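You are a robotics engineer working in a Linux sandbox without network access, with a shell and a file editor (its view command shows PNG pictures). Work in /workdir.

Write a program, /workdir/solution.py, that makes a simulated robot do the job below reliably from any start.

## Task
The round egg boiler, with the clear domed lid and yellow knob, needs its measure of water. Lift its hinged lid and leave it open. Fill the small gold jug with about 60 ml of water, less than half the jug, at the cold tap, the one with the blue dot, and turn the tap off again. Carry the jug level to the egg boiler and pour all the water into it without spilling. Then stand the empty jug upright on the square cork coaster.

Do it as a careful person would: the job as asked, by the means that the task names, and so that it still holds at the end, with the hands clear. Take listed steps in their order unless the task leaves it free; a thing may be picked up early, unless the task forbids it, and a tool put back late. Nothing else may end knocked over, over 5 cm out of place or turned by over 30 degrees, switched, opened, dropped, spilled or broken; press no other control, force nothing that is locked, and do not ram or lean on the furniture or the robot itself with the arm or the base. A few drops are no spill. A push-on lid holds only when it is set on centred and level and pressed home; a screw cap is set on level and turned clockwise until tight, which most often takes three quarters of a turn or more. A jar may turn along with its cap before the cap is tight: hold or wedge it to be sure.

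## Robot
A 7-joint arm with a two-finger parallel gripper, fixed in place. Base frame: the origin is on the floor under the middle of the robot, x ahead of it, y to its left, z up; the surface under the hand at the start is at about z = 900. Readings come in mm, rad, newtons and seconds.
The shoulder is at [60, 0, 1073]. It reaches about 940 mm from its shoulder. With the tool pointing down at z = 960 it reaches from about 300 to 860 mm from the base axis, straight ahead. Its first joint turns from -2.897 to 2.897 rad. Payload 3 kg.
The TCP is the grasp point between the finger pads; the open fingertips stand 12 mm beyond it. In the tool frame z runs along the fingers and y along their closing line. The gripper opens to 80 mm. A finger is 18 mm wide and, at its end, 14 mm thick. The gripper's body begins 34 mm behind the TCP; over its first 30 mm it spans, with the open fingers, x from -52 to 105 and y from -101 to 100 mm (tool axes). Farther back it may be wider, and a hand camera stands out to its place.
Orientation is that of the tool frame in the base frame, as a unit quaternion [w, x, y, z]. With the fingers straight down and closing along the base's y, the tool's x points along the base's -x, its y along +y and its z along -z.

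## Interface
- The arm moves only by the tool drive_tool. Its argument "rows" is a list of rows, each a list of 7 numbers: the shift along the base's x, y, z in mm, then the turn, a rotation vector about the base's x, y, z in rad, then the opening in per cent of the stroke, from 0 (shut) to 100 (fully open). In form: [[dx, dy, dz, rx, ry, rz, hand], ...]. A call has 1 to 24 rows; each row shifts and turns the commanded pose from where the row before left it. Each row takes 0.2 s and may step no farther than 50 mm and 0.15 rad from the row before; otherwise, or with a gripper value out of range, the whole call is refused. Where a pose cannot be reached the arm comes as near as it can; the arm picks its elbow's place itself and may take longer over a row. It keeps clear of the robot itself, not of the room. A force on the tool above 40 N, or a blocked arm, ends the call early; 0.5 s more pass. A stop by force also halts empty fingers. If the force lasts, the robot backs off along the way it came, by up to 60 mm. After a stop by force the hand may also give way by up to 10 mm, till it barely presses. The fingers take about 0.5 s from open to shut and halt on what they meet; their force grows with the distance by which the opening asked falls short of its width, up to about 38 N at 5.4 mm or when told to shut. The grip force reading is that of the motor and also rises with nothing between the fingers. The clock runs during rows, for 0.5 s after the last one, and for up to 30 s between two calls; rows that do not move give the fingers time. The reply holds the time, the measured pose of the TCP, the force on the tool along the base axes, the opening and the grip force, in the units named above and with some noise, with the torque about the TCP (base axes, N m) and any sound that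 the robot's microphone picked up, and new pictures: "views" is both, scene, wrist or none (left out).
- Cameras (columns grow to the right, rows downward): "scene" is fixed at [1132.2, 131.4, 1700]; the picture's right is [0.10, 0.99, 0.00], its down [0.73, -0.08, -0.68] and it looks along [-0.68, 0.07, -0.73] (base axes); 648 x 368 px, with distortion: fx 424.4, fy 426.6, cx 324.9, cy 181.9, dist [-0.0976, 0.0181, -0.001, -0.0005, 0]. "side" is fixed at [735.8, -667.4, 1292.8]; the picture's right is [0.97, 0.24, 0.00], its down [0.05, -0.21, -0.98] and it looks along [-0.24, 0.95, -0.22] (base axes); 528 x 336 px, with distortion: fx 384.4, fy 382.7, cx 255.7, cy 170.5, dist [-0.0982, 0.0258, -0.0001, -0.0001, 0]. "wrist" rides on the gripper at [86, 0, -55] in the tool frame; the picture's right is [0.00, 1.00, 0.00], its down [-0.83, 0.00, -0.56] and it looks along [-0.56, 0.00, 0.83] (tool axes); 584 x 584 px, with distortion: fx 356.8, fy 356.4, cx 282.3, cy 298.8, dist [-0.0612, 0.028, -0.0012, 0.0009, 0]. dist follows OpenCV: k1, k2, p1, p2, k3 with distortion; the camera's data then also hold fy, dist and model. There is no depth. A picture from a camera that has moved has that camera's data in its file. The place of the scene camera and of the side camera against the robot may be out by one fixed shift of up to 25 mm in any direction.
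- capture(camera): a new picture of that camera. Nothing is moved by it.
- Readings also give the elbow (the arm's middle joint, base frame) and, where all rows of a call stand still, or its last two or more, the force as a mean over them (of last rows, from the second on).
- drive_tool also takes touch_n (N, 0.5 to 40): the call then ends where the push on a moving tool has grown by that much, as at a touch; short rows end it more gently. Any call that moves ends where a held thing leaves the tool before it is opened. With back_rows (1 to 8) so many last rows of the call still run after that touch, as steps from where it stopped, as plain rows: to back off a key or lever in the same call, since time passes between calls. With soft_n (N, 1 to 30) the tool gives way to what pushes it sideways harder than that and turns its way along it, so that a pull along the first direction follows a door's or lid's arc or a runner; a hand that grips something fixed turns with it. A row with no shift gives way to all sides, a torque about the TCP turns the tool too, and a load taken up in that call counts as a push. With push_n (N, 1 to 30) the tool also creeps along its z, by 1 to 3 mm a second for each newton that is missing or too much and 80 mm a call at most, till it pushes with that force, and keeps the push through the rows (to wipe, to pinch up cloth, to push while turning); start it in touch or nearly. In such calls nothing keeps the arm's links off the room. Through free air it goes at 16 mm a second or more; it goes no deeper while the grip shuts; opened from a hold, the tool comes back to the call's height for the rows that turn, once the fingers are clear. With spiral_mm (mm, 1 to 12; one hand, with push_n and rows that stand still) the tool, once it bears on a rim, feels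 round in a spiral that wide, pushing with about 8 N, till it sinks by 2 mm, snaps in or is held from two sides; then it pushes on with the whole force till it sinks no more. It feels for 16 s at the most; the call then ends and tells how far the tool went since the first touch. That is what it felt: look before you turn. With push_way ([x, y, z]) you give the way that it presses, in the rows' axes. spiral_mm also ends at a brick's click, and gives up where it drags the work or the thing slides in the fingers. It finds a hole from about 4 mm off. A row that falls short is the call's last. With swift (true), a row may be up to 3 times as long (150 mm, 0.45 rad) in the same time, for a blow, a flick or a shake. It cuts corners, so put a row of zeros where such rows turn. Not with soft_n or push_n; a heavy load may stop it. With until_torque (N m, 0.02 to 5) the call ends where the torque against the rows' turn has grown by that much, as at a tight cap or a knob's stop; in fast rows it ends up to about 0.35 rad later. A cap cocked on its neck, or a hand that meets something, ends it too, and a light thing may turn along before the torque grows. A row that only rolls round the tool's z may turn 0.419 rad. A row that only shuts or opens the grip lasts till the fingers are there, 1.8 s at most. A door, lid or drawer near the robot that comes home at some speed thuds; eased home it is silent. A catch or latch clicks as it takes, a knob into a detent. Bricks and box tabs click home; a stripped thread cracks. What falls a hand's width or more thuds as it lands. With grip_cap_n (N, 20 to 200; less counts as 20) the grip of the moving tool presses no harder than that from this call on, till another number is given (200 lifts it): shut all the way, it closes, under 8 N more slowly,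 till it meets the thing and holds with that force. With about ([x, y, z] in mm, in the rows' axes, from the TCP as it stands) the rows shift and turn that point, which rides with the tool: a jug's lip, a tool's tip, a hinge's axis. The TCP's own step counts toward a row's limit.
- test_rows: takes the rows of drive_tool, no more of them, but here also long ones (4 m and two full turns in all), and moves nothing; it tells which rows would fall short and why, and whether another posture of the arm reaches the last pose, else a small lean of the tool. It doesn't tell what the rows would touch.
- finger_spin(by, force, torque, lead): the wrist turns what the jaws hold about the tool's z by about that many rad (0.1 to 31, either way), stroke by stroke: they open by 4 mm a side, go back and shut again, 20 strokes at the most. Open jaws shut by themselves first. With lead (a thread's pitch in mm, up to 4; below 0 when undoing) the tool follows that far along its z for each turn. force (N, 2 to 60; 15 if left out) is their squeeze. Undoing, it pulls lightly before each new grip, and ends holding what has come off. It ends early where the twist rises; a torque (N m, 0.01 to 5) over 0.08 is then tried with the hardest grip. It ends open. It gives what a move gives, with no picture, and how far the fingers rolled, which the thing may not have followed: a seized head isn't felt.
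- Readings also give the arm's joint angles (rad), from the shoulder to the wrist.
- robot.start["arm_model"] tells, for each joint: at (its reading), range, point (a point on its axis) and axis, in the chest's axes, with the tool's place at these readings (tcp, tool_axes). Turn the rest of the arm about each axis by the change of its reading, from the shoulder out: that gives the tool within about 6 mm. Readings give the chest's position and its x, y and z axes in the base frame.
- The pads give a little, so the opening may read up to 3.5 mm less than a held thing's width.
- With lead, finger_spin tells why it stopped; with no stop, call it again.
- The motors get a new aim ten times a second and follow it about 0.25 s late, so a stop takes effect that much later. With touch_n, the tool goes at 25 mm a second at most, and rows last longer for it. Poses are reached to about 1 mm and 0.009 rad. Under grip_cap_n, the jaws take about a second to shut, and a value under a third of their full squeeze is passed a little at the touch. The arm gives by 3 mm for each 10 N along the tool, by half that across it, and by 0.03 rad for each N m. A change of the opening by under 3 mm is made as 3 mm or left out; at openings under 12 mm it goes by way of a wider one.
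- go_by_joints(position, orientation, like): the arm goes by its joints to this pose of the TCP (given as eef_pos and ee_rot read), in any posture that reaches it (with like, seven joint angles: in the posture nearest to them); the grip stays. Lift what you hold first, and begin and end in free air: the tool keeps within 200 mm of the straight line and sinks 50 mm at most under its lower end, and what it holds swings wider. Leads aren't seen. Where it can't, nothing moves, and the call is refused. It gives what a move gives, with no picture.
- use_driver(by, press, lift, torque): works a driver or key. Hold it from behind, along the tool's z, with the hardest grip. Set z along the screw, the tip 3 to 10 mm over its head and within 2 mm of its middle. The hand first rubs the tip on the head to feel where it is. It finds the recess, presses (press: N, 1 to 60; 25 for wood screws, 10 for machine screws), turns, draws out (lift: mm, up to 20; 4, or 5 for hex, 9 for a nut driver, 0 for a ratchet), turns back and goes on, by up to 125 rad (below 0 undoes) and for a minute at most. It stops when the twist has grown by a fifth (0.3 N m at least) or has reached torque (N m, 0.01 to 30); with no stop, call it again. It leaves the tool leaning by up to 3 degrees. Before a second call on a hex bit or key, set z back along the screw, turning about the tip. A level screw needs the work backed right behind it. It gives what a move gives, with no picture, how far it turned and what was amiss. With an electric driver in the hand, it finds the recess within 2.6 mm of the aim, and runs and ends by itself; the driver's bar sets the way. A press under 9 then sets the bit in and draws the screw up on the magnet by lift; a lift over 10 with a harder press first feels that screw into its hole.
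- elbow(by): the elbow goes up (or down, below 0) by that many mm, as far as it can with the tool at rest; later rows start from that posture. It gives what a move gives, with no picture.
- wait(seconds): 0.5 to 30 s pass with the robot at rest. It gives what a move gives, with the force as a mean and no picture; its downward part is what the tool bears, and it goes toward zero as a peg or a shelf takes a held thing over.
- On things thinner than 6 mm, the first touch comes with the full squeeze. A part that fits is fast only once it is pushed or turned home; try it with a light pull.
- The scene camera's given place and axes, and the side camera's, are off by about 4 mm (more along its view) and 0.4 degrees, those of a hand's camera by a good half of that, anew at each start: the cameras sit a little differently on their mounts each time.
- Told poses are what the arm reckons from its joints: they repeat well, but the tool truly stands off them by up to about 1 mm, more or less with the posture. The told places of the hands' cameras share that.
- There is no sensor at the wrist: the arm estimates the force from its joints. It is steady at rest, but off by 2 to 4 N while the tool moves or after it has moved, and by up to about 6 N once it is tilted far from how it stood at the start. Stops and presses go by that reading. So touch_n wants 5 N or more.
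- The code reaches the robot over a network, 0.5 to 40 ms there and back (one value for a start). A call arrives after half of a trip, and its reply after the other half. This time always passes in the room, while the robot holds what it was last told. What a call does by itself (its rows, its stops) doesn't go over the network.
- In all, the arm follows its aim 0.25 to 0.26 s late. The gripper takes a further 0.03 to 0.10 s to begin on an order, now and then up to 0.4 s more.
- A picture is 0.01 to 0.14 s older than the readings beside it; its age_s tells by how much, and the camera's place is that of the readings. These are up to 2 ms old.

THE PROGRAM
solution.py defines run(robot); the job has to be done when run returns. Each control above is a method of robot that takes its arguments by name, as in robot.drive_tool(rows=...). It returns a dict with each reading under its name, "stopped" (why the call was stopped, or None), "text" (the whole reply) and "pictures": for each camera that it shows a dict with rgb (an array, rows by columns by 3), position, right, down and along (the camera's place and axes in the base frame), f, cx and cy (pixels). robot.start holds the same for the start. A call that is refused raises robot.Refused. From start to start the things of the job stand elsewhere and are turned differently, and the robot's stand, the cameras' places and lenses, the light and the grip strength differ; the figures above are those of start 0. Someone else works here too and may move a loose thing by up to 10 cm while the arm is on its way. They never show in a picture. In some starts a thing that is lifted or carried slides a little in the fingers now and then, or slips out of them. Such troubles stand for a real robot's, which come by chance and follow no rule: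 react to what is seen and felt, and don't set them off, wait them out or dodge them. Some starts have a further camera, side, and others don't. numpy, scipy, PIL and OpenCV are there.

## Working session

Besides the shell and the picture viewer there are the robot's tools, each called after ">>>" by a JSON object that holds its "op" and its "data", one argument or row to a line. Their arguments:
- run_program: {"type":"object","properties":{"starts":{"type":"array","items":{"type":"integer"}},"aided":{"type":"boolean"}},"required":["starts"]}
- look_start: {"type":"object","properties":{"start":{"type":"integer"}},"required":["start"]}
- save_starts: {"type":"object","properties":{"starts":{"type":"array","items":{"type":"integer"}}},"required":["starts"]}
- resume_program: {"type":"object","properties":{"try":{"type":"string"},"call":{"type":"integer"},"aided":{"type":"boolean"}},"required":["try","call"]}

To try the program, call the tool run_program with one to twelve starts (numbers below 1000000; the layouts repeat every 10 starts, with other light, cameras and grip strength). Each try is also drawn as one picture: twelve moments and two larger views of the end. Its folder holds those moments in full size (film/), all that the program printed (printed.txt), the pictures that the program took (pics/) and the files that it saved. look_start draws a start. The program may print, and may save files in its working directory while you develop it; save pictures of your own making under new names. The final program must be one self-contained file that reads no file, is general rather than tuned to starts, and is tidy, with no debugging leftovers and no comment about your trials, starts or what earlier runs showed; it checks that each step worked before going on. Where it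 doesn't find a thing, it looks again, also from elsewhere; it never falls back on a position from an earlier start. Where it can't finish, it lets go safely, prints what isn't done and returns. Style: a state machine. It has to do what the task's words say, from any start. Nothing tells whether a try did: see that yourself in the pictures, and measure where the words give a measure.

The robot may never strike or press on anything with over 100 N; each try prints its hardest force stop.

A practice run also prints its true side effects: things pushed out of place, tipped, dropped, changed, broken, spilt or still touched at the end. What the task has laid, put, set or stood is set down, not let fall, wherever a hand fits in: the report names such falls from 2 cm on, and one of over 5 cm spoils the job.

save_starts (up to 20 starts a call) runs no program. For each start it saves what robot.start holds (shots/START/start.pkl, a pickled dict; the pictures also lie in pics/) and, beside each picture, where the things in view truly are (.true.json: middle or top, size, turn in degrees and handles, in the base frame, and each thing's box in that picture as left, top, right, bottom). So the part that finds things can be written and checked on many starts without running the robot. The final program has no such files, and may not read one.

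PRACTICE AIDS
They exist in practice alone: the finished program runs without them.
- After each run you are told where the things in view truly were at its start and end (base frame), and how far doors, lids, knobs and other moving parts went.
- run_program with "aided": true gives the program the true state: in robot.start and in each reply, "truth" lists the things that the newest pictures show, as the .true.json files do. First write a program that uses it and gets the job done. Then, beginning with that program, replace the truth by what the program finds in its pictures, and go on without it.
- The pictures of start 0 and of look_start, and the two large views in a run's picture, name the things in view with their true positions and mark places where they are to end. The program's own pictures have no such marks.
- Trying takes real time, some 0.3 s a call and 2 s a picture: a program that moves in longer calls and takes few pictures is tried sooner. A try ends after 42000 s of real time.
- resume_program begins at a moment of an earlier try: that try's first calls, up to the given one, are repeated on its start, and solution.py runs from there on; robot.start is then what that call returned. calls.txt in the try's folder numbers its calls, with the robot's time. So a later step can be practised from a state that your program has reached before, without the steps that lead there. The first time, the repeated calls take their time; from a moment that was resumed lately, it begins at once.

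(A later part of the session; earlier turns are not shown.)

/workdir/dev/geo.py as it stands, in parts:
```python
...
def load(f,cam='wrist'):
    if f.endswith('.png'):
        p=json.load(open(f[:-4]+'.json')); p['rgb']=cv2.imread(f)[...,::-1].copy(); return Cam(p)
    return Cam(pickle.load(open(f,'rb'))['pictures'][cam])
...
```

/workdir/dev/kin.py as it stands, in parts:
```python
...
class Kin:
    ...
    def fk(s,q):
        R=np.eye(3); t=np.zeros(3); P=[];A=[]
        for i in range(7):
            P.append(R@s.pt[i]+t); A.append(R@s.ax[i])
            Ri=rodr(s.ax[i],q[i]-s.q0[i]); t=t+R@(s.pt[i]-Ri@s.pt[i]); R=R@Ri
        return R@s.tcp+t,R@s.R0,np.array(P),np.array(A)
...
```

```bash
cd /workdir; cat dev/e8.py; cut -c1-700 runs/010_start1/printed.txt | grep -v truth | tail -40
```

```text
def run(robot):
    a=Arm(robot); k=Kin(robot.start); log=[]
    def slow(p,R,one=True):
        rows=a.rows_to(p,R,40,0.12)
        t=robot.test_rows(rows=a.rows_to(p,R,400,1.0)); print('TEST',t)
        for ch in ([[r] for r in rows] if one else [rows[i:i+24] for i in range(0,len(rows),24)]):
            q0=a.last['joint angles']
            a.last=robot.drive_tool(rows=ch); log.append((q0,ch,a.last['joint angles'],a.last['eef_pos'],a.last['ee_rot'],a.last['t']))
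            if 'reach' in a.last['text']: print(a.last['text']); break
        a.sync(); print(short(a.last))
    def tool(p,d,t,top=True):
        H=-az(d); t=np.radians(t); return np.array(p,float),frame(-H*np.sin(t)-Z*np.cos(t),Z-H if top else H-Z)
    a.hand=0
    for d in [170,100,60]: slow(*tool([60,560,1150],d+120,0))
    slow(*tool([60,560,1150],110,0)); slow(*tool([60,560,1150],60,0))
    slow(*tool([60,580,1100],60,45)); slow(*tool([70,600,880],60,45)); slow(*tool([60,580,1100],60,45))
    slow(*tool([250,450,1150],-20,45)); slow(*tool([350,450,1150],-20,0)); slow(*tool([400,450,1150],-20,-75));slow(*tool([350,450,1150],-20,0))
    slow(*tool([350,350,1150],-20,45)); slow(*tool([450,250,1150],-120,45)); slow(*tool([450,250,1150],-220,45))
    slow(*tool([450,250,1150],-120,45),False);slow(*tool([250,450,1150],-20,45),False);slow(*tool([60,580,1100],60,45),False); slow(*tool([70,600,880],60,45),False)
    print(robot.test_rows(rows=[[0,0,200,0,0,0,0],[0,500,0,0,0,0,0],[0,-500,0,0,0,0,0]]))
    print(robot.test_rows(rows=[[0,0,200,0,0,0,0],[0,0,0,0,0,1.5,0]]))
    pickle.dump(log,open('log.pkl','wb'))
out of reach, approached as far as the arm can: row 1 (row 1: the arm would meet the robot's body; short by 13.0 mm and 0.122 rad)
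joints allow a turn about the tool's z of: [0.0, -5.934]
chest position: [0.0, -0.0, 1073.0]
chest axes: [[1.0, 0.0, 0.0], [0.0, 1.0, 0.0], [0.0, 0.0, 1.0]]
t=36.3 eef_pos=[59.6, 559.4, 1150.1] force=[0.2, -0.2, 0.5] torque=[-0.01, 0.2, 0.05] grip_width=0.0 grip_force=34.2 stopped=None joint angles: [-0.103, -0.473, 1.443, 1.854, 0.482, 1.375, 2.068] | out of reach, approached as far as the arm can: row 1 (row 1: the arm would meet the robot's body; short by 13.0 mm and 0.122 rad)
t=45.7 eef_pos=[400.7, 450.8, 1150.2] force=[1.2, 1.0, -0.4] torque=[-0.04, 0.22, 0.1] grip_width=0.0 grip_force=33.7 stopped=None joint angles: [-0.084, 0.539, 0.848, 1.607, 0.75, 1.796, 1.101]
t: 56.0
eef_pos: [376.8, 450.7, 1150.5]
ee_rot: [-0.445, 0.76, 0.467, 0.079]
force: [0.7, 0.2, -0.5]
torque: [-0.06, 0.24, -0.16]
grip_width: 0.0
grip_force: 34.0
joint angles: [-0.644, -0.578, 1.154, 2.215, 1.489, 1.478, 2.068]
elbow: [-9.9, 147.0, 1356.0]
out of reach, approached as far as the arm can: row 1 (row 1: joint 7 at its end (1 is at the shoulder); short by 1.0 mm and 0.052 rad)
joints allow a turn about the tool's z of: [0.0, -5.76]
chest position: [0.1, 0.1, 1073.0]
chest axes: [[1.0, 0.0, -0.0001], [0.0, 1.0, 0.0], [0.0001, 0.0, 1.0]]
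t=56.0 eef_pos=[376.8, 450.7, 1150.5] force=[0.7, 0.2, -0.5] torque=[-0.06, 0.24, -0.16] grip_width=0.0 grip_force=34.0 stopped=None joint angles: [-0.644, -0.578, 1.154, 2.215, 1.489, 1.478, 2.068] | out of reach, approached as far as the arm can: row 1 (row 1: joint 7 at its end (1 is at the shoulder); short by 1.0 mm and 0.052 rad)
t: 56.7
eef_pos: [376.4, 449.9, 1150.1]
ee_rot: [-0.444, 0.762, 0.463, 0.081]
force: [1.1, 0.4, -1.5]
torque: [0.13, 0.39, -0.03]
grip_width: 0.0
grip_force: 33.7
joint angles: [-0.698, -0.663, 1.168, 2.22, 1.545, 1.552, 2.068]
elbow: [-21.0, 166.9, 1341.9]
out of reach, approached as far as the arm can: row 1 (row 1: joint 7 at its end (1 is at the shoulder); short by 6.0 mm and 0.105 rad)
joints allow a turn about the tool's z of: [0.0, -5.585]
chest position: [-0.1, 0.1, 1073.0]
chest axes: [[1.0, 0.0, 0.0001], [0.0, 1.0, -0.0001], [-0.0001, 0.0001, 1.0]]
t=56.7 eef_pos=[376.4, 449.9, 1150.1] force=[1.1, 0.4, -1.5] torque=[0.13, 0.39, -0.03] grip_width=0.0 grip_force=33.7 stopped=None joint angles: [-0.698, -0.663, 1.168, 2.22, 1.545, 1.552, 2.068] | out of reach, approached as far as the arm can: row 1 (row 1: joint 7 at its end (1 is at the shoulder); short by 6.0 mm and 0.105 rad)
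t=74.2 eef_pos=[451.3, 251.2, 1149.6] force=[-0.3, 1.0, 1.6] torque=[0.17, 0.05, 0.05] grip_width=0.0 grip_force=34.0 stopped=None joint angles: [-1.714, -0.265, 2.318, 1.635, -0.171, 2.03, -0.518]
t=85.5 eef_pos=[449.5, 249.2, 1150.4] force=[1.5, 1.3, -2.3] torque=[0.09, 0.28, 0.03] grip_width=0.0 grip_force=34.3 stopped=None joint angles: [-1.703, 0.188, 2.065, 2.03, 0.518, 1.599, 1.009]
t=89.0 eef_pos=[449.4, 251.1, 1149.7] force=[0.0, 0.2, -0.2] torque=[0.1, 0.12, 0.06] grip_width=0.0 grip_force=33.6 stopped=None joint angles: [-1.696, -0.257, 2.304, 1.646, -0.171, 2.025, -0.515]
t=92.5 eef_pos=[249.6, 450.7, 1150.3] force=[1.7, 0.9, 2.4] torque=[0.09, 0.57, 0.08] grip_width=0.0 grip_force=33.7 stopped=None joint angles: [-0.983, 0.195, 2.487, 2.115, -0.86, 1.518, -1.059]
t=95.4 eef_pos=[60.5, 579.6, 1100.6] force=[2.0, 1.4, -0.8] torque=[0.08, 0.3, -0.01] grip_width=0.0 grip_force=33.9 stopped=None joint angles: [-0.696, 0.183, 2.318, 2.311, -1.192, 0.548, -1.67]
t=97.3 eef_pos=[70.3, 600.6, 878.9] force=[1.4, 0.4, -0.2] torque=[-0.13, 0.32, 0.08] grip_width=0.0 grip_force=34.0 stopped=None joint angles: [-0.902, -0.51, 2.388, 2.115, -1.906, 0.089, -0.63]
```

```bash
cd /workdir; grep -n "TEST\|reach\|row" runs/010_start1/printed.txt | sed "s/'truth.*//" | cut -c1-600; python3 -c "
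import pickle,numpy as np
np.set_printoptions(precision=3,suppress=True,linewidth=200)
L=pickle.load(open('runs/010_start1/log.pkl','rb'))
for q0,ch,q,p,r,t in L: print(len(ch),np.array(q),np.array(p),t)
"
```

```text
1:TEST {'stopped': None, 'text': 'every row is in reach', 'every row is in reach': '', 
3:TEST {'stopped': None, 'text': 'every row is in reach', 'every row is in reach': '', 
5:TEST {'stopped': None, 'text': 'every row is in reach', 'every row is in reach': '', 
7:TEST {'stopped': None, 'text': "would fall short: row 2 (row 2: the arm would meet the robot's body; short by 0.0 mm and 0.384 rad; another posture of the arm reaches the last pose)", 'would fall short': "row 2 (row 2: the arm would meet the robot's body; short by 0.0 mm and 0.384 rad; another posture of the arm reaches the last pose)", 
17:out of reach, approached as far as the arm can: row 1 (row 1: the arm would meet the robot's body; short by 0.0 mm and 0.105 rad)
21:t=32.1 eef_pos=[59.6, 559.4, 1150.1] force=[0.2, -0.2, 0.5] torque=[0.0, 0.19, 0.07] grip_width=0.0 grip_force=34.1 stopped=None joint angles: [-0.103, -0.473, 1.443, 1.854, 0.482, 1.375, 2.068] | out of reach, approached as far as the arm can: row 1 (row 1: the arm would meet the robot's body; short by 0.0 mm and 0.105 rad)
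22:TEST {'stopped': None, 'text': "would fall short: row 1, 2 (row 1: the arm would meet the robot's body; short by 0.0 mm and 0.628 rad; another posture of the arm reaches the last pose)", 'would fall short': "row 1, 2 (row 1: the arm would meet the robot's body; short by 0.0 mm and 0.628 rad; another posture of the arm reaches the last pose)", 
32:out of reach, approached as far as the arm can: row 1 (row 1: the arm would meet the robot's body; short by 0.0 mm and 0.122 rad)
36:t=32.8 eef_pos=[59.6, 559.4, 1150.1] force=[0.2, -0.1, 0.6] torque=[0.0, 0.21, 0.06] grip_width=0.0 grip_force=34.1 stopped=None joint angles: [-0.103, -0.473, 1.443, 1.854, 0.482, 1.375, 2.068] | out of reach, approached as far as the arm can: row 1 (row 1: the arm would meet the robot's body; short by 0.0 mm and 0.122 rad)
37:TEST {'stopped': None, 'text': "would fall short: row 1, 2 (row 1: the arm would meet the robot's body; short by 27.0 mm and 0.716 rad; another posture of the arm reaches the last pose)", 'would fall short': "row 1, 2 (row 1: the arm would meet the robot's body; short by 27.0 mm and 0.716 rad; another posture of the arm reaches the last pose)", 
47:out of reach, approached as far as the arm can: row 1 (row 1: the arm would meet the robot's body; short by 4.0 mm and 0.105 rad)
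51:t=33.5 eef_pos=[59.6, 559.4, 1150.1] force=[0.3, -0.1, 0.5] torque=[-0.01, 0.2, 0.06] grip_width=0.0 grip_force=33.8 stopped=None joint angles: [-0.103, -0.473, 1.443, 1.854, 0.482, 1.375, 2.068] | out of reach, approached as far as the arm can: row 1 (row 1: the arm would meet the robot's body; short by 4.0 mm and 0.105 rad)
52:TEST {'stopped': None, 'text': "would fall short: row 1, 2 (row 1: the arm would meet the robot's body; short by 137.0 mm and 0.716 rad; no clear posture reaches the last pose from here; it does with the tool turned by [-0.227, 0.14, 0.0] rad about the base axes)", 'would fall short': "row 1, 2 (row 1: the arm would meet the robot's body; short by 137.0 mm and 0.716 rad; no clear posture reaches the last pose from here; it does with the tool turned by [-0.227, 0.14, 0.0] rad about the base axes)", 
62:out of reach, approached as far as the arm can: row 1 (row 1: the arm would meet the robot's body; short by 21.0 mm and 0.105 rad)
66:t=34.2 eef_pos=[59.6, 559.4, 1150.1] force=[0.3, -0.2, 0.5] torque=[-0.02, 0.19, 0.05] grip_width=0.0 grip_force=33.7 stopped=None joint angles: [-0.103, -0.473, 1.443, 1.854, 0.482, 1.375, 2.068] | out of reach, approached as far as the arm can: row 1 (row 1: the arm would meet the robot's body; short by 21.0 mm and 0.105 rad)
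67:TEST {'stopped': None, 'text': "would fall short: row 1, 2 (row 1: the arm would meet the robot's body; short by 27.0 mm and 0.716 rad; another posture of the arm reaches the last pose)", 'would fall short': "row 1, 2 (row 1: the arm would meet the robot's body; short by 27.0 mm and 0.716 rad; another posture of the arm reaches the last pose)", 
77:out of reach, approached as far as the arm can: row 1 (row 1: the arm would meet the robot's body; short by 4.0 mm and 0.105 rad)
81:t=34.9 eef_pos=[59.6, 559.4, 1150.1] force=[0.3, -0.2, 0.6] torque=[-0.01, 0.2, 0.07] grip_width=0.0 grip_force=34.0 stopped=None joint angles: [-0.103, -0.473, 1.443, 1.854, 0.482, 1.375, 2.068] | out of reach, approached as far as the arm can: row 1 (row 1: the arm would meet the robot's body; short by 4.0 mm and 0.105 rad)
82:TEST {'stopped': None, 'text': "would fall short: row 1, 2, 3 (row 1: the arm would meet the robot's body; short by 73.0 mm and 0.908 rad; another posture of the arm reaches the last pose)", 'would fall short': "row 1, 2, 3 (row 1: the arm would meet the robot's body; short by 73.0 mm and 0.908 rad; another posture of the arm reaches the last pose)", 
92:out of reach, approached as far as the arm can: row 1 (row 1: the arm would meet the robot's body; short by 10.0 mm and 0.122 rad)
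96:t=35.6 eef_pos=[59.6, 559.4, 1150.1] force=[0.3, -0.2, 0.5] torque=[-0.02, 0.2, 0.07] grip_width=0.0 grip_force=34.1 stopped=None joint angles: [-0.103, -0.473, 1.443, 1.854, 0.482, 1.375, 2.068] | out of reach, approached as far as the arm can: row 1 (row 1: the arm would meet the robot's body; short by 10.0 mm and 0.122 rad)
97:TEST {'stopped': None, 'text': "would fall short: row 1, 2, 3 (row 1: the arm would meet the robot's body; short by 103.0 mm and 0.873 rad; another posture of the arm reaches the last pose)", 'would fall short': "row 1, 2, 3 (row 1: the arm would meet the robot's body; short by 103.0 mm and 0.873 rad; another posture of the arm reaches the last pose)", 
107:out of reach, approached as far as the arm can: row 1 (row 1: the arm would meet the robot's body; short by 13.0 mm and 0.122 rad)
111:t=36.3 eef_pos=[59.6, 559.4, 1150.1] force=[0.2, -0.2, 0.5] torque=[-0.01, 0.2, 0.05] grip_width=0.0 grip_force=34.2 stopped=None joint angles: [-0.103, -0.473, 1.443, 1.854, 0.482, 1.375, 2.068] | out of reach, approached as far as the arm can: row 1 (row 1: the arm would meet the robot's body; short by 13.0 mm and 0.122 rad)
112:TEST {'stopped': None, 'text': 'every row is in reach', 'every row is in reach': '', 
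114:TEST {'stopped': None, 'text': 'would fall short: row 2, 3, 4 (row 2: joint 7 at its end (1 is at the shoulder); short by 2.0 mm and 0.105 rad; another posture of the arm reaches the last pose)', 'would fall short': 'row 2, 3, 4 (row 2: joint 7 at its end (1 is at the shoulder); short by 2.0 mm and 0.105 rad; another posture of the arm reaches the last pose)', 
124:out of reach, approached as far as the arm can: row 1 (row 1: joint 7 at its end (1 is at the shoulder); short by 1.0 mm and 0.052 rad)
128:t=56.0 eef_pos=[376.8, 450.7, 1150.5] force=[0.7, 0.2, -0.5] torque=[-0.06, 0.24, -0.16] grip_width=0.0 grip_force=34.0 stopped=None joint angles: [-0.644, -0.578, 1.154, 2.215, 1.489, 1.478, 2.068] | out of reach, approached as far as the arm can: row 1 (row 1: joint 7 at its end (1 is at the shoulder); short by 1.0 mm and 0.052 rad)
129:TEST {'stopped': None, 'text': 'would fall short: row 1, 2 (row 1: joint 7 at its end (1 is at the shoulder); short by 52.0 mm and 0.908 rad; another posture of the arm reaches the last pose)', 'would fall short': 'row 1, 2 (row 1: joint 7 at its end (1 is at the shoulder); short by 52.0 mm and 0.908 rad; another posture of the arm reaches the last pose)', 
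139:out of reach, approached as far as the arm can: row 1 (row 1: joint 7 at its end (1 is at the shoulder); short by 6.0 mm and 0.105 rad)
143:t=56.7 eef_pos=[376.4, 449.9, 1150.1] force=[1.1, 0.4, -1.5] torque=[0.13, 0.39, -0.03] grip_width=0.0 grip_force=33.7 stopped=None joint angles: [-0.698, -0.663, 1.168, 2.22, 1.545, 1.552, 2.068] | out of reach, approached as far as the arm can: row 1 (row 1: joint 7 at its end (1 is at the shoulder); short by 6.0 mm and 0.105 rad)
144:TEST {'stopped': None, 'text': 'every row is in reach', 'every row is in reach': '', 
146:TEST {'stopped': None, 'text': 'every row is in reach', 'every row is in reach': '', 
148:TEST {'stopped': None, 'text': 'every row is in reach', 'every row is in reach': '', 
150:TEST {'stopped': None, 'text': 'every row is in reach', 'every row is in reach': '', 
152:TEST {'stopped': None, 'text': 'every row is in reach', 'every row is in reach': '', 
154:TEST {'stopped': None, 'text': 'every row is in reach', 'every row is in reach': '', 
156:{'stopped': None, 'text': 'would fall short: row 2, 3 (row 2: the arm is stretched; short by 193.0 mm and 0.0 rad; another posture of the arm reaches the last pose)', 'would fall short': 'row 2, 3 (row 2: the arm is stretched; short by 193.0 mm and 0.0 rad; another posture of the arm reaches the last pose)', 
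157:{'stopped': None, 'text': 'every row is in reach', 'every row is in reach': '', 
1 [ 1.349 -0.22   0.056  1.714  0.012  1.648  1.286] [ 134.2  470.5 1304.5] 0.8
1 [ 1.36  -0.211  0.058  1.733  0.012  1.62   1.176] [ 128.8  476.9 1293.9] 1.5
1 [ 1.368 -0.204  0.061  1.752  0.012  1.592  1.068] [ 124.2  482.6 1283.4] 2.2
1 [ 1.379 -0.195  0.061  1.772  0.014  1.564  0.958] [ 119.8  488.6 1272.5] 2.9
1 [ 1.388 -0.185  0.065  1.787  0.014  1.538  0.85 ] [ 114.1  495.  1262.5] 3.6
1 [ 1.396 -0.176  0.068  1.803  0.014  1.511  0.742] [ 109.2  500.2 1252.7] 4.3
1 [ 1.405 -0.157  0.07   1.808  0.014  1.494  0.634] [ 104.4  506.6 1242. ] 5.0
1 [ 1.412 -0.15   0.073  1.827  0.014  1.461  0.524] [  99.3  512.2 1231.7] 5.7
1 [ 1.419 -0.134  0.079  1.838  0.014  1.435  0.415] [  93.9  518.4 1220.7] 6.4
1 [ 1.426 -0.117  0.084  1.843  0.005  1.414  0.307] [  89.5  524.6 1211.6] 7.1
1 [ 1.433 -0.101  0.089  1.852  0.009  1.389  0.195] [  83.8  530.4 1201. ] 7.8
1 [ 1.438 -0.082  0.094  1.857  0.007  1.367  0.089] [  79.3  536.8 1191.1] 8.5
1 [ 1.442 -0.065  0.099  1.864  0.007  1.34  -0.023] [  74.2  542.7 1180.2] 9.2
1 [ 1.445 -0.047  0.106  1.869  0.005  1.318 -0.131] [  68.9  548.5 1169.8] 9.9
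1 [ 1.449 -0.026  0.113  1.871  0.003  1.295 -0.237] [  64.2  554.3 1159.5] 10.6
1 [ 1.45  -0.005  0.122  1.871  0.     1.274 -0.349] [  59.4  560.6 1149.7] 11.3
1 [ 1.447 -0.003  0.126  1.869  0.     1.276 -0.239] [  59.3  560.6 1149.8] 12.0
1 [ 1.443 -0.003  0.129  1.869  0.     1.276 -0.129] [  59.4  560.6 1149.7] 12.7
1 [ 1.44  -0.003  0.133  1.869  0.     1.276 -0.014] [  59.7  560.5 1149.7] 13.4
1 [ 1.436 -0.003  0.134  1.869  0.     1.276  0.096] [  59.8  560.5 1149.7] 14.2
1 [ 1.433 -0.003  0.138  1.871  0.     1.276  0.206] [  59.9  560.5 1149.6] 14.8
1 [ 1.429 -0.003  0.141  1.871  0.     1.276  0.316] [  59.8  560.5 1149.6] 15.6
1 [ 1.426 -0.003  0.145  1.869  0.     1.276  0.428] [  59.7  560.5 1149.6] 16.3
1 [ 1.422 -0.007  0.148  1.873  0.     1.274  0.539] [  60.3  559.8 1149.1] 17.0
1 [ 1.419 -0.005  0.152  1.873  0.     1.276  0.651] [  60.1  559.8 1149. ] 17.7
1 [ 1.414 -0.007  0.155  1.874  0.     1.276  0.761] [  60.8  559.5 1149.1] 18.4
1 [ 1.41  -0.007  0.159  1.874  0.     1.276  0.873] [  60.9  559.5 1149.1] 19.1
1 [ 1.408 -0.005  0.162  1.873  0.     1.276  0.984] [  60.5  559.6 1149.1] 19.8
1 [ 1.405 -0.007  0.166  1.871  0.     1.278  1.105] [  60.3  559.6 1150.3] 20.5
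1 [ 1.401 -0.007  0.169  1.871  0.     1.278  1.218] [  60.3  559.6 1150.2] 21.2
1 [ 1.398 -0.005  0.173  1.871  0.     1.279  1.333] [  59.7  559.9 1150.2] 21.9
1 [ 1.395 -0.005  0.176  1.871  0.     1.279  1.452] [  59.6  559.8 1150.2] 22.6
1 [ 1.391 -0.003  0.18   1.868  0.     1.279  1.569] [  59.8  560.6 1150.1] 23.3
1 [ 1.388 -0.009  0.183  1.874 -0.002  1.272  1.679] [  59.4  560.2 1150.2] 24.0
1 [ 1.382 -0.009  0.187  1.874  0.007  1.272  1.785] [  59.7  560.2 1150.1] 24.9
1 [ 1.379 -0.009  0.19   1.874  0.003  1.272  1.899] [  59.9  559.9 1150.2] 25.6
1 [ 1.375 -0.009  0.194  1.874  0.003  1.272  2.011] [  60.   559.9 1150.2] 26.3
1 [-0.086 -0.398  1.466  1.857  0.408  1.346  1.827] [  60.   560.  1149.8] 29.3
1 [-0.098 -0.457  1.447  1.855  0.466  1.368  1.901] [  60.4  559.4 1150.2] 30.0
1 [-0.098 -0.457  1.447  1.855  0.466  1.368  2.014] [  59.5  559.2 1150. ] 30.7
1 [-0.103 -0.473  1.443  1.854  0.482  1.375  2.07 ] [  59.5  559.4 1150.1] 31.4
1 [-0.103 -0.473  1.443  1.854  0.482  1.375  2.068] [  59.6  559.4 1150.1] 32.1
1 [-0.103 -0.473  1.443  1.854  0.482  1.375  2.068] [  59.6  559.4 1150.1] 32.8
1 [-0.103 -0.473  1.443  1.854  0.482  1.375  2.068] [  59.6  559.4 1150.1] 33.5
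1 [-0.103 -0.473  1.443  1.854  0.482  1.375  2.068] [  59.6  559.4 1150.1] 34.2
1 [-0.103 -0.473  1.443  1.854  0.482  1.375  2.068] [  59.6  559.4 1150.1] 34.9
1 [-0.103 -0.473  1.443  1.854  0.482  1.375  2.068] [  59.6  559.4 1150.1] 35.6
1 [-0.103 -0.473  1.443  1.854  0.482  1.375  2.068] [  59.6  559.4 1150.1] 36.3
1 [-0.051 -0.475  1.325  1.934  0.585  1.335  1.922] [  88.8  549.6 1149.9] 37.2
1 [-0.016 -0.414  1.243  1.981  0.627  1.307  1.812] [ 116.9  541.7 1150.3] 38.0
1 [ 0.023 -0.367  1.143  2.028  0.693  1.29   1.684] [ 145.6  531.7 1150.3] 38.9
1 [ 0.03  -0.302  1.077  2.042  0.737  1.306  1.573] [ 172.4  523.6 1150.1] 39.6
1 [ 0.024 -0.237  1.016  2.042  0.773  1.337  1.459] [ 201.1  514.3 1150.6] 40.3
1 [ 0.009 -0.161  0.965  2.028  0.803  1.381  1.358] [ 230.4  504.7 1150.4] 41.2
1 [-0.012 -0.066  0.93   1.993  0.81   1.431  1.274] [ 258.5  496.5 1150.9] 41.9
1 [-0.033  0.035  0.899  1.95   0.812  1.492  1.208] [ 287.1  486.5 1150.3] 42.7
1 [-0.051  0.147  0.873  1.888  0.805  1.559  1.155] [ 314.9  477.4 1151. ] 43.4
1 [-0.059  0.271  0.85   1.81   0.789  1.632  1.126] [ 343.8  468.2 1149.6] 44.3
1 [-0.094  0.405  0.869  1.721  0.768  1.703  1.107] [ 371.   459.9 1151.1] 45.0
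1 [-0.084  0.539  0.848  1.607  0.75   1.796  1.101] [ 400.7  450.8 1150.2] 45.7
1 [-0.113  0.473  0.841  1.688  0.815  1.74   1.161] [ 398.3  449.5 1149.7] 46.4
1 [-0.134  0.407  0.836  1.756  0.876  1.684  1.222] [ 396.8  450.4 1150.1] 47.2
1 [-0.152  0.342  0.829  1.819  0.932  1.637  1.285] [ 395.4  449.9 1150.1] 48.0
1 [-0.169  0.269  0.826  1.883  0.991  1.587  1.347] [ 393.5  450.1 1150.4] 48.7
1 [-0.182  0.195  0.822  1.944  1.049  1.538  1.417] [ 391.5  449.8 1150.3] 49.5
1 [-0.188  0.126  0.817  1.997  1.1    1.492  1.491] [ 389.7  449.5 1150.4] 50.4
1 [-0.192  0.056  0.815  2.051  1.157  1.445  1.562] [ 387.5  450.4 1149.9] 51.2
1 [-0.19  -0.014  0.812  2.093  1.19   1.398  1.655] [ 386.2  449.2 1150.3] 51.9
1 [-0.185 -0.079  0.812  2.133  1.227  1.349  1.744] [ 383.8  450.5 1150.3] 52.6
1 [-0.182 -0.138  0.812  2.168  1.251  1.299  1.841] [ 382.2  449.7 1150.4] 53.3
1 [-0.175 -0.192  0.817  2.194  1.264  1.253  1.943] [ 380.   450.3 1150.3] 54.2
1 [-0.169 -0.246  0.827  2.218  1.269  1.201  2.056] [ 378.1  450.7 1150.1] 55.0
1 [-0.644 -0.578  1.154  2.215  1.489  1.478  2.068] [ 376.8  450.7 1150.5] 56.0
1 [-0.698 -0.663  1.168  2.22   1.545  1.552  2.068] [ 376.4  449.9 1150.1] 56.7
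1 [-0.744 -0.588  1.192  2.189  1.491  1.604  1.965] [ 379.2  442.2 1150.7] 57.5
1 [-0.822 -0.524  1.246  2.142  1.428  1.674  1.866] [ 383.4  432.9 1150.7] 58.4
1 [-0.894 -0.445  1.312  2.101  1.358  1.714  1.772] [ 385.5  425.2 1149.7] 59.1
1 [-1.002 -0.363  1.419  2.046  1.271  1.754  1.695] [ 388.7  417.2 1150.2] 59.8
1 [-1.15  -0.323  1.555  1.993  1.211  1.815  1.606] [ 391.9  408.8 1149.9] 60.5
1 [-1.33  -0.332  1.707  1.925  1.168  1.913  1.504] [ 395.6  399.3 1149.6] 61.2
1 [-1.45  -0.372  1.792  1.859  1.14   2.014  1.405] [ 398.4  391.3 1150.9] 61.9
1 [-1.56  -0.424  1.868  1.784  1.115  2.119  1.297] [ 401.8  383.4 1149.8] 62.6
1 [-1.648 -0.471  1.927  1.707  1.077  2.213  1.176] [ 404.5  375.  1150.3] 63.3
1 [-1.717 -0.513  1.974  1.632  1.031  2.292  1.07 ] [ 407.7  366.9 1149.6] 64.0
1 [-1.775 -0.55   2.016  1.557  0.977  2.361  0.944] [ 410.6  358.7 1149.6] 64.7
1 [-1.822 -0.578  2.051  1.491  0.918  2.414  0.82 ] [ 414.2  349.9 1150.8] 65.4
1 [-1.855 -0.602  2.082  1.424  0.84   2.454  0.693] [ 417.4  342.1 1150.7] 66.2
1 [-1.881 -0.621  2.115  1.37   0.756  2.485  0.555] [ 420.3  333.2 1150.4] 66.8
1 [-1.895 -0.63   2.142  1.326  0.663  2.496  0.419] [ 423.6  325.3 1150.8] 67.7
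1 [-1.92  -0.614  2.206  1.304  0.552  2.485  0.29 ] [ 426.6  317.  1149.9] 68.4
1 [-1.911 -0.602  2.225  1.299  0.452  2.464  0.155] [ 430.1  308.6 1150.4] 69.1
1 [-1.892 -0.581  2.244  1.307  0.346  2.429  0.021] [ 432.5  300.4 1150.9] 69.8
1 [-1.869 -0.557  2.258  1.332  0.248  2.388 -0.099] [ 435.5  292.1 1150.3] 70.5
1 [-1.841 -0.52   2.269  1.37   0.161  2.332 -0.209] [ 439.3  284.5 1150.5] 71.2
1 [-1.801 -0.466  2.272  1.431  0.077  2.257 -0.3  ] [ 442.   276.  1150.1] 71.9
1 [-1.791 -0.398  2.316  1.494 -0.016  2.185 -0.377] [ 445.3  267.3 1150.2] 72.8
1 [-1.751 -0.333  2.318  1.564 -0.096  2.105 -0.45 ] [ 448.4  259.4 1149.8] 73.5
1 [-1.714 -0.265  2.318  1.635 -0.171  2.03  -0.518] [ 451.3  251.2 1149.6] 74.2
1 [-1.733 -0.3    2.29   1.6   -0.094  2.068 -0.452] [ 451.5  250.8 1149.7] 74.9
1 [-1.787 -0.318  2.306  1.571 -0.026  2.105 -0.367] [ 451.   250.6 1150.2] 75.6
1 [-1.799 -0.332  2.272  1.557  0.052  2.128 -0.286] [ 450.3  250.3 1150. ] 76.3
1 [-1.813 -0.351  2.241  1.545  0.127  2.15  -0.206] [ 451.   250.3 1150.4] 77.0
1 [-1.822 -0.36   2.21   1.543  0.202  2.162 -0.12 ] [ 451.   250.3 1150.3] 77.7
1 [-1.824 -0.358  2.175  1.557  0.278  2.166 -0.021] [ 450.3  250.2 1149.9] 78.4
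1 [-1.85  -0.337  2.182  1.573  0.333  2.159  0.082] [ 450.4  250.5 1150.9] 79.1
1 [-1.838 -0.314  2.142  1.613  0.403  2.135  0.187] [ 450.3  249.8 1150.1] 79.8
1 [-1.819 -0.29   2.105  1.651  0.461  2.105  0.288] [ 450.1  250.3 1149.7] 80.7
1 [-1.792 -0.255  2.068  1.695  0.506  2.065  0.387] [ 450.   250.1 1150.5] 81.5
1 [-1.794 -0.19   2.075  1.752  0.532  2.002  0.506] [ 449.8  249.7 1150. ] 82.4
1 [-1.756 -0.122  2.04   1.817  0.559  1.923  0.616] [ 450.1  249.6 1149.7] 83.2
1 [-1.714 -0.033  2.018  1.883  0.562  1.833  0.747] [ 449.8  249.3 1150.5] 84.0
1 [-1.691  0.073  2.023  1.955  0.546  1.721  0.883] [ 449.9  249.6 1150.4] 84.8
1 [-1.703  0.188  2.065  2.03   0.518  1.599  1.009] [ 449.5  249.2 1150.4] 85.5
15 [-1.696 -0.257  2.304  1.646 -0.171  2.025 -0.515] [ 449.4  251.1 1149.7] 89.0
15 [-0.983  0.195  2.487  2.115 -0.86   1.518 -1.059] [ 249.6  450.7 1150.3] 92.5
12 [-0.696  0.183  2.318  2.311 -1.192  0.548 -1.67 ] [  60.5  579.6 1100.6] 95.4
6 [-0.902 -0.51   2.388  2.115 -1.906  0.089 -0.63 ] [ 70.3 600.6 878.9] 97.3
```

View /workdir/start0/pics/000_scene.png

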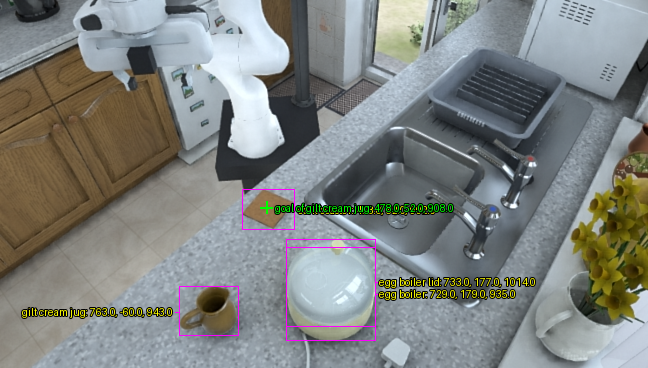

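View /workdir/dev/m_scene.png

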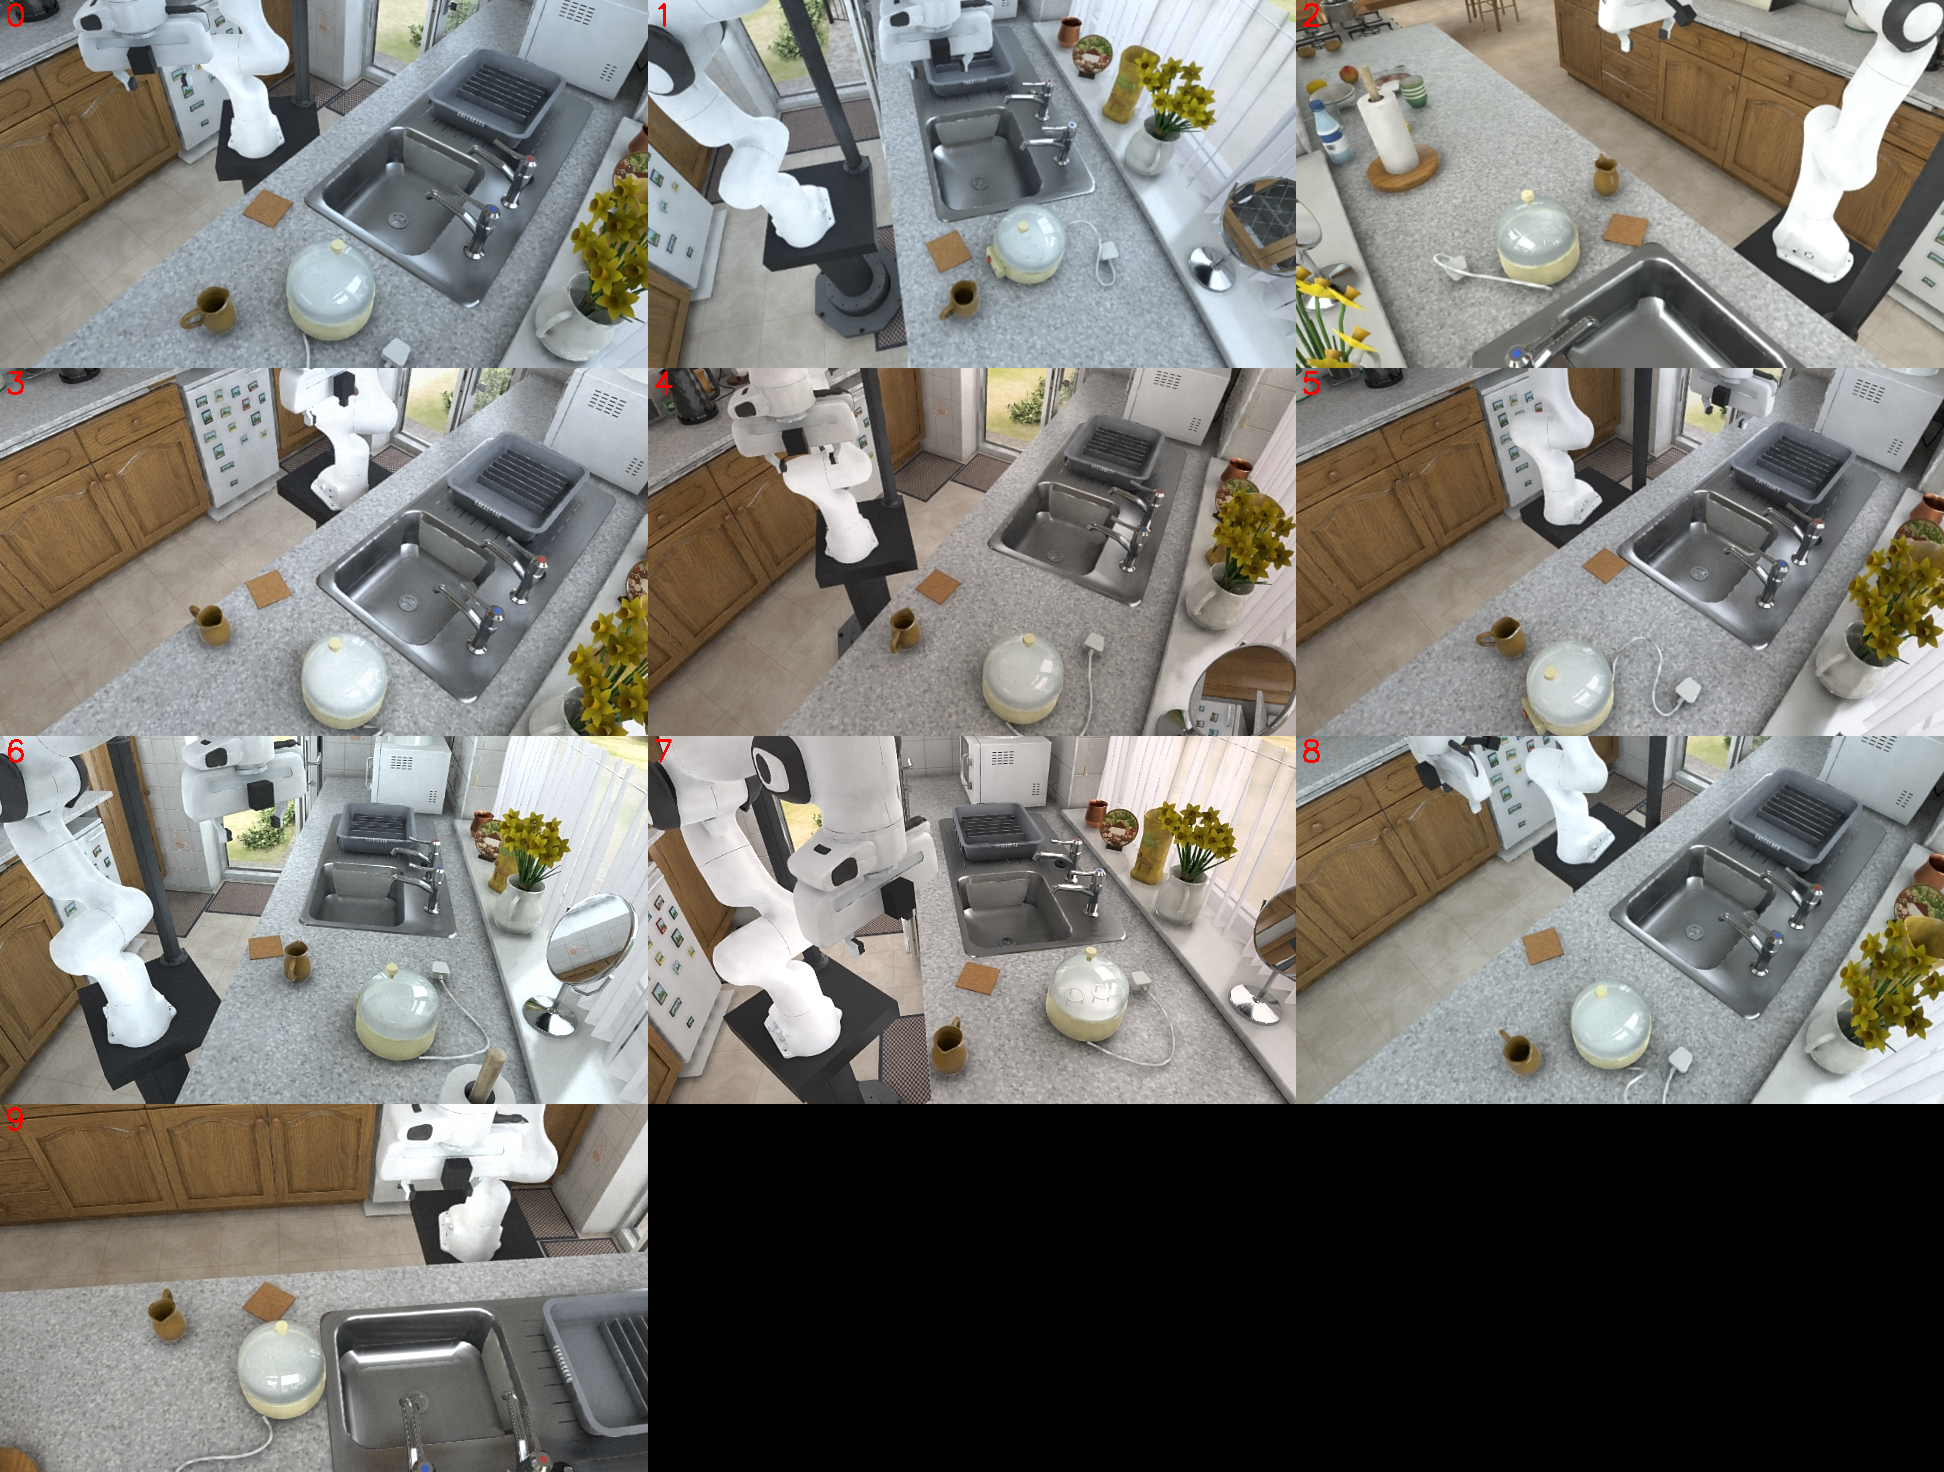

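```bash
cd /workdir; cat > dev/t5.py <<'E'
import sys; sys.path.insert(0,'dev')
import pickle,numpy as np
from kin import *
np.set_printoptions(precision=3,suppress=True,linewidth=200)
st=pickle.load(open('shots/1/start.pkl','rb')); k=Kin(st)
print(st['arm_model'])
L=pickle.load(open('runs/010_start1/log.pkl','rb'))
rows=[]
for i,(q0,ch,q,p,r,t) in enumerate(L):
    if len(ch)>1: continue
    q0=np.array(q0);q=np.array(q); dq=q-q0
    if np.abs(dq).max()>0.3 or np.abs(dq).max()<0.02 or q[6]>2.05 or q0[6]>2.05: continue
    tt,R,P,A=k.fk((q+q0)/2); J=np.vstack([np.cross(A,tt-P).T/300,A.T]); n=np.linalg.svd(J)[2][-1]
    n*=np.sign(n[2])
    rows.append((n,(q+q0)/2,dq))
    if i%3==0: print(i,n,round(n@dq,4),dq)
# fit n.(W dq) = sum k_j n_j (h_j - q_j)
X=np.array([np.r_[n,n*q] for n,q,dq in rows]); y=np.array([n@dq for n,q,dq in rows])
c=np.linalg.lstsq(X,y,rcond=None)[0]; print(c,np.std(y),np.std(y-X@c))
X=np.array([np.r_[n,n*q,(n*dq)[1:]] for n,q,dq in rows]); y=np.array([n[0]*dq[0] for n,q,dq in rows])
c=np.linalg.lstsq(X,y,rcond=None)[0]; print(c,np.std(y),np.std(y-X@c))
E
python3 dev/t5.py; cat dev/tr.py; cat shots/1/pics/*scene*.true.json | head -80
```

```text
{'at': [1.33779, -0.22497, 0.05358, 1.69227, 0.01222, 1.67429, 1.39138], 'range': [[-2.86234, 2.86234], [-1.72788, 1.72788], [-2.86234, 2.86234], [0.10472, 3.03687], [-2.86234, 2.86234], [-0.57596, 3.12414], [-3.64774, 2.07694]], 'point': [[60.0, 0.0, 0.0], [60.0, 0.0, 0.0], [43.7, -68.6, 308.0], [58.0, 10.5, 326.4], [123.7, 378.2, 448.1], [123.7, 378.2, 448.1], [139.4, 464.7, 341.0]], 'axis': [[0.0, 0.0, 1.0], [-0.973, 0.2309, 0.0], [-0.0515, -0.2171, 0.9748], [-0.9836, 0.1798, -0.012], [0.1776, 0.9787, 0.1031], [-0.9839, 0.1786, 0.0001], [-0.0002, -0.0002, -1.0]], 'slides': [False, False, False, False, False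, False, False], 'tcp': [139.3, 464.7, 241.0], 'tool_axes': [[-1.0, 0.0002, 0.0002], [0.0002, 1.0, -0.0002], [-0.0002, -0.0002, -1.0]]}
0 [-0.751 -0.009  0.633 -0.     0.141  0.002 -0.121] 0.0048 [ 0.012  0.005  0.002  0.021  0.    -0.026 -0.105]
3 [-0.743 -0.009  0.648 -0.     0.129  0.002 -0.107] 0.0038 [ 0.011  0.009  0.     0.02   0.002 -0.028 -0.11 ]
6 [-0.735 -0.008  0.663 -0.     0.11   0.002 -0.089] 0.0042 [ 0.009  0.019  0.002  0.005  0.    -0.017 -0.108]
9 [-0.727 -0.007  0.678 -0.     0.086  0.001 -0.067] 0.0047 [ 0.007  0.017  0.005  0.005 -0.009 -0.021 -0.108]
12 [-0.719 -0.005  0.692 -0.     0.052  0.    -0.04 ] 0.0049 [ 0.004  0.017  0.005  0.007  0.    -0.027 -0.112]
15 [-0.71  -0.001  0.704  0.     0.012  0.    -0.008] 0.0065 [ 0.001  0.021  0.009  0.    -0.003 -0.021 -0.112]
18 [-0.708 -0.     0.707  0.     0.002 -0.    -0.002] 0.0048 [-0.003  0.     0.004  0.     0.     0.     0.115]
21 [-0.708 -0.     0.707  0.     0.002 -0.    -0.002] 0.0048 [-0.004  0.     0.003  0.     0.     0.     0.11 ]
24 [-0.708 -0.001  0.706  0.     0.005 -0.    -0.003] 0.0046 [-0.003  0.002  0.004  0.     0.     0.002  0.112]
27 [-0.708 -0.001  0.706  0.     0.005 -0.    -0.003] 0.0032 [-0.002  0.002  0.003 -0.001  0.     0.     0.111]
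30 [-0.708 -0.001  0.706  0.     0.005 -0.    -0.003] 0.0046 [-0.003  0.002  0.004  0.     0.     0.001  0.115]
33 [-0.708 -0.001  0.706  0.     0.005 -0.    -0.003] 0.0039 [-0.003 -0.006  0.003  0.006 -0.002 -0.007  0.11 ]
36 [-0.709 -0.001  0.706  0.     0.007  0.    -0.005] 0.0051 [-0.004  0.     0.004  0.     0.     0.     0.112]
39 [ 0.196  0.61   0.13   0.052 -0.587 -0.247  0.406] 0.0459 [0.    0.    0.    0.    0.    0.    0.113]
51 [-0.625 -0.392  0.418 -0.045  0.386  0.258 -0.252] -0.009 [ 0.007  0.065 -0.066  0.014  0.044  0.016 -0.111]
54 [-0.724 -0.109  0.662 -0.014  0.111  0.087 -0.069] -0.0069 [-0.021  0.095 -0.035 -0.035  0.007  0.05  -0.084]
57 [-0.633  0.147  0.727  0.02  -0.157 -0.124  0.099] -0.0044 [-0.008  0.124 -0.023 -0.078 -0.016  0.073 -0.029]
60 [-0.508  0.265  0.703  0.039 -0.305 -0.223  0.184] -0.0008 [-0.029 -0.066 -0.007  0.081  0.065 -0.056  0.06 ]
63 [-0.599  0.188  0.719  0.025 -0.205 -0.187  0.106] -0.0003 [-0.017 -0.073 -0.003  0.064  0.059 -0.05   0.062]
66 [-0.683  0.064  0.721  0.007 -0.065 -0.07   0.027] -0.0013 [-0.004 -0.07  -0.002  0.054  0.057 -0.047  0.071]
69 [-0.722 -0.08   0.676 -0.007  0.078  0.093 -0.027] -0.0031 [ 0.003 -0.059  0.     0.035  0.024 -0.05   0.097]
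75 [-0.419 -0.594  0.117 -0.014  0.388  0.551 -0.051] 0.0208 [-0.078  0.064  0.054 -0.047 -0.063  0.07  -0.099]
78 [ 0.19   0.66   0.131  0.041 -0.43  -0.547  0.157] -0.0076 [-0.148  0.04   0.136 -0.053 -0.06   0.061 -0.089]
81 [-0.313  0.493  0.597  0.044 -0.334 -0.399  0.171] -0.001 [-0.11  -0.052  0.076 -0.075 -0.025  0.105 -0.108]
84 [-0.352  0.424  0.664  0.057 -0.299 -0.337  0.221] -0.0066 [-0.058 -0.037  0.042 -0.075 -0.054  0.069 -0.126]
87 [-0.356  0.382  0.699  0.07  -0.259 -0.272  0.303] -0.0072 [-0.026 -0.019  0.033 -0.054 -0.084  0.031 -0.138]
90 [-0.401  0.327  0.726  0.058 -0.21  -0.172  0.357] -0.0098 [ 0.009  0.012  0.019 -0.005 -0.1   -0.021 -0.135]
93 [-0.459  0.292  0.736  0.023 -0.195 -0.069  0.345] -0.0102 [ 0.028  0.037  0.011  0.038 -0.087 -0.056 -0.11 ]
96 [-0.561  0.216  0.742 -0.004 -0.171  0.015  0.244] -0.0125 [ 0.04   0.065  0.002  0.07  -0.08  -0.08  -0.073]
99 [-0.584  0.199  0.74  -0.004 -0.158  0.014  0.215] 0.048 [-0.054 -0.018  0.016 -0.029  0.068  0.037  0.085]
102 [-0.543  0.251  0.737  0.013 -0.177 -0.046  0.258] -0.0119 [-0.009 -0.009 -0.031 -0.002  0.075  0.012  0.086]
105 [-0.539  0.267  0.732  0.027 -0.179 -0.102  0.245] -0.0129 [ 0.012  0.023 -0.04   0.04   0.07  -0.024  0.105]
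108 [-0.576  0.244  0.729  0.027 -0.163 -0.121  0.188] 0.0495 [-0.002  0.065  0.007  0.057  0.026 -0.063  0.119]
111 [-0.714 -0.031  0.698 -0.003  0.022  0.016 -0.021] -0.0215 [ 0.023  0.106  0.005  0.072 -0.016 -0.112  0.136]
[ 0.579  0.147  0.582 -1.245 -0.083 -0.264 -0.56  -0.003  0.081 -0.008  1.672  0.48   0.165 -0.066] 0.01539605906472998 0.01430169551371788
[-0.561 -0.214 -0.564  0.03   0.11   0.563  0.696 -0.006 -0.043  0.004 -1.121 -0.539 -0.348  0.064  0.033  0.313 -2.366 -0.986  0.001  0.021] 0.0130931573770767 0.007213143692706641
import pickle, numpy as np, json,glob,sys
for i in range(20):
    s=pickle.load(open(f'shots/{i}/start.pkl','rb'))
    T={}
    for f in glob.glob(f'shots/{i}/pics/*.true.json'):
        for t in json.load(open(f))['things']: T[t['name']]=t
    print(i,s['eef_pos'],s['ee_rot'],s['chest position'],s['pictures']['scene']['position'],s['pictures']['scene']['along'],list(s['pictures']))
    if i<11:
      for n,t in sorted(T.items()):
        print('    ',{k:v for k,v in t.items() if k not in('box','moves','tilt','now')})
{"time_s": 0.0, "things": [{"name": "egg boiler lid", "centre": [365.0, 616.0, 1014.0], "handles": [[371.0, 589.0, 1059.0]], "moves": "turns", "axis": [-0.98, -0.2, 0.0], "pivot": [347.0, 704.0, 972.0], "now": -0.0, "shut_open": [0.0, 95.0], "box": [346, 203, 418, 274]}, {"name": "gilt cream jug", "centre": [468.0, 422.0, 943.0], "size": [107.0, 71.0, 86.0], "yaw": -60.0, "tilt": 0, "foot_top_z": [900.0, 986.0], "handles": [[491.0, 382.0, 958.0]], "box": [290, 280, 332, 321]}, {"name": "egg boiler", "centre": [366.0, 612.0, 935.0], "size": [170.0, 182.0, 70.0], "yaw": 12.0, "tilt": 0, "foot_top_z": [900.0, 970.0], "box": [338, 210, 417, 285]}, {"name": "cork coaster", "centre": [316.0, 428.0, 902.0], "size": [90.0, 90.0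, 5.0], "yaw": -166.0, "tilt": 0, "foot_top_z": [900.0, 905.0], "box": [278, 229, 324, 273]}, {"name": "cold tap", "centre": [100.0, 805.0, 1035.0], "handles": [[100.0, 754.0, 1047.0]], "moves": "turns", "axis": [0.0, 0.0, 1.0], "pivot": [100.0, 816.0, 903.0], "now": 0.0, "shut_open": [0.0, 90.0], "box": [393, 121, 430, 139]}]}
```

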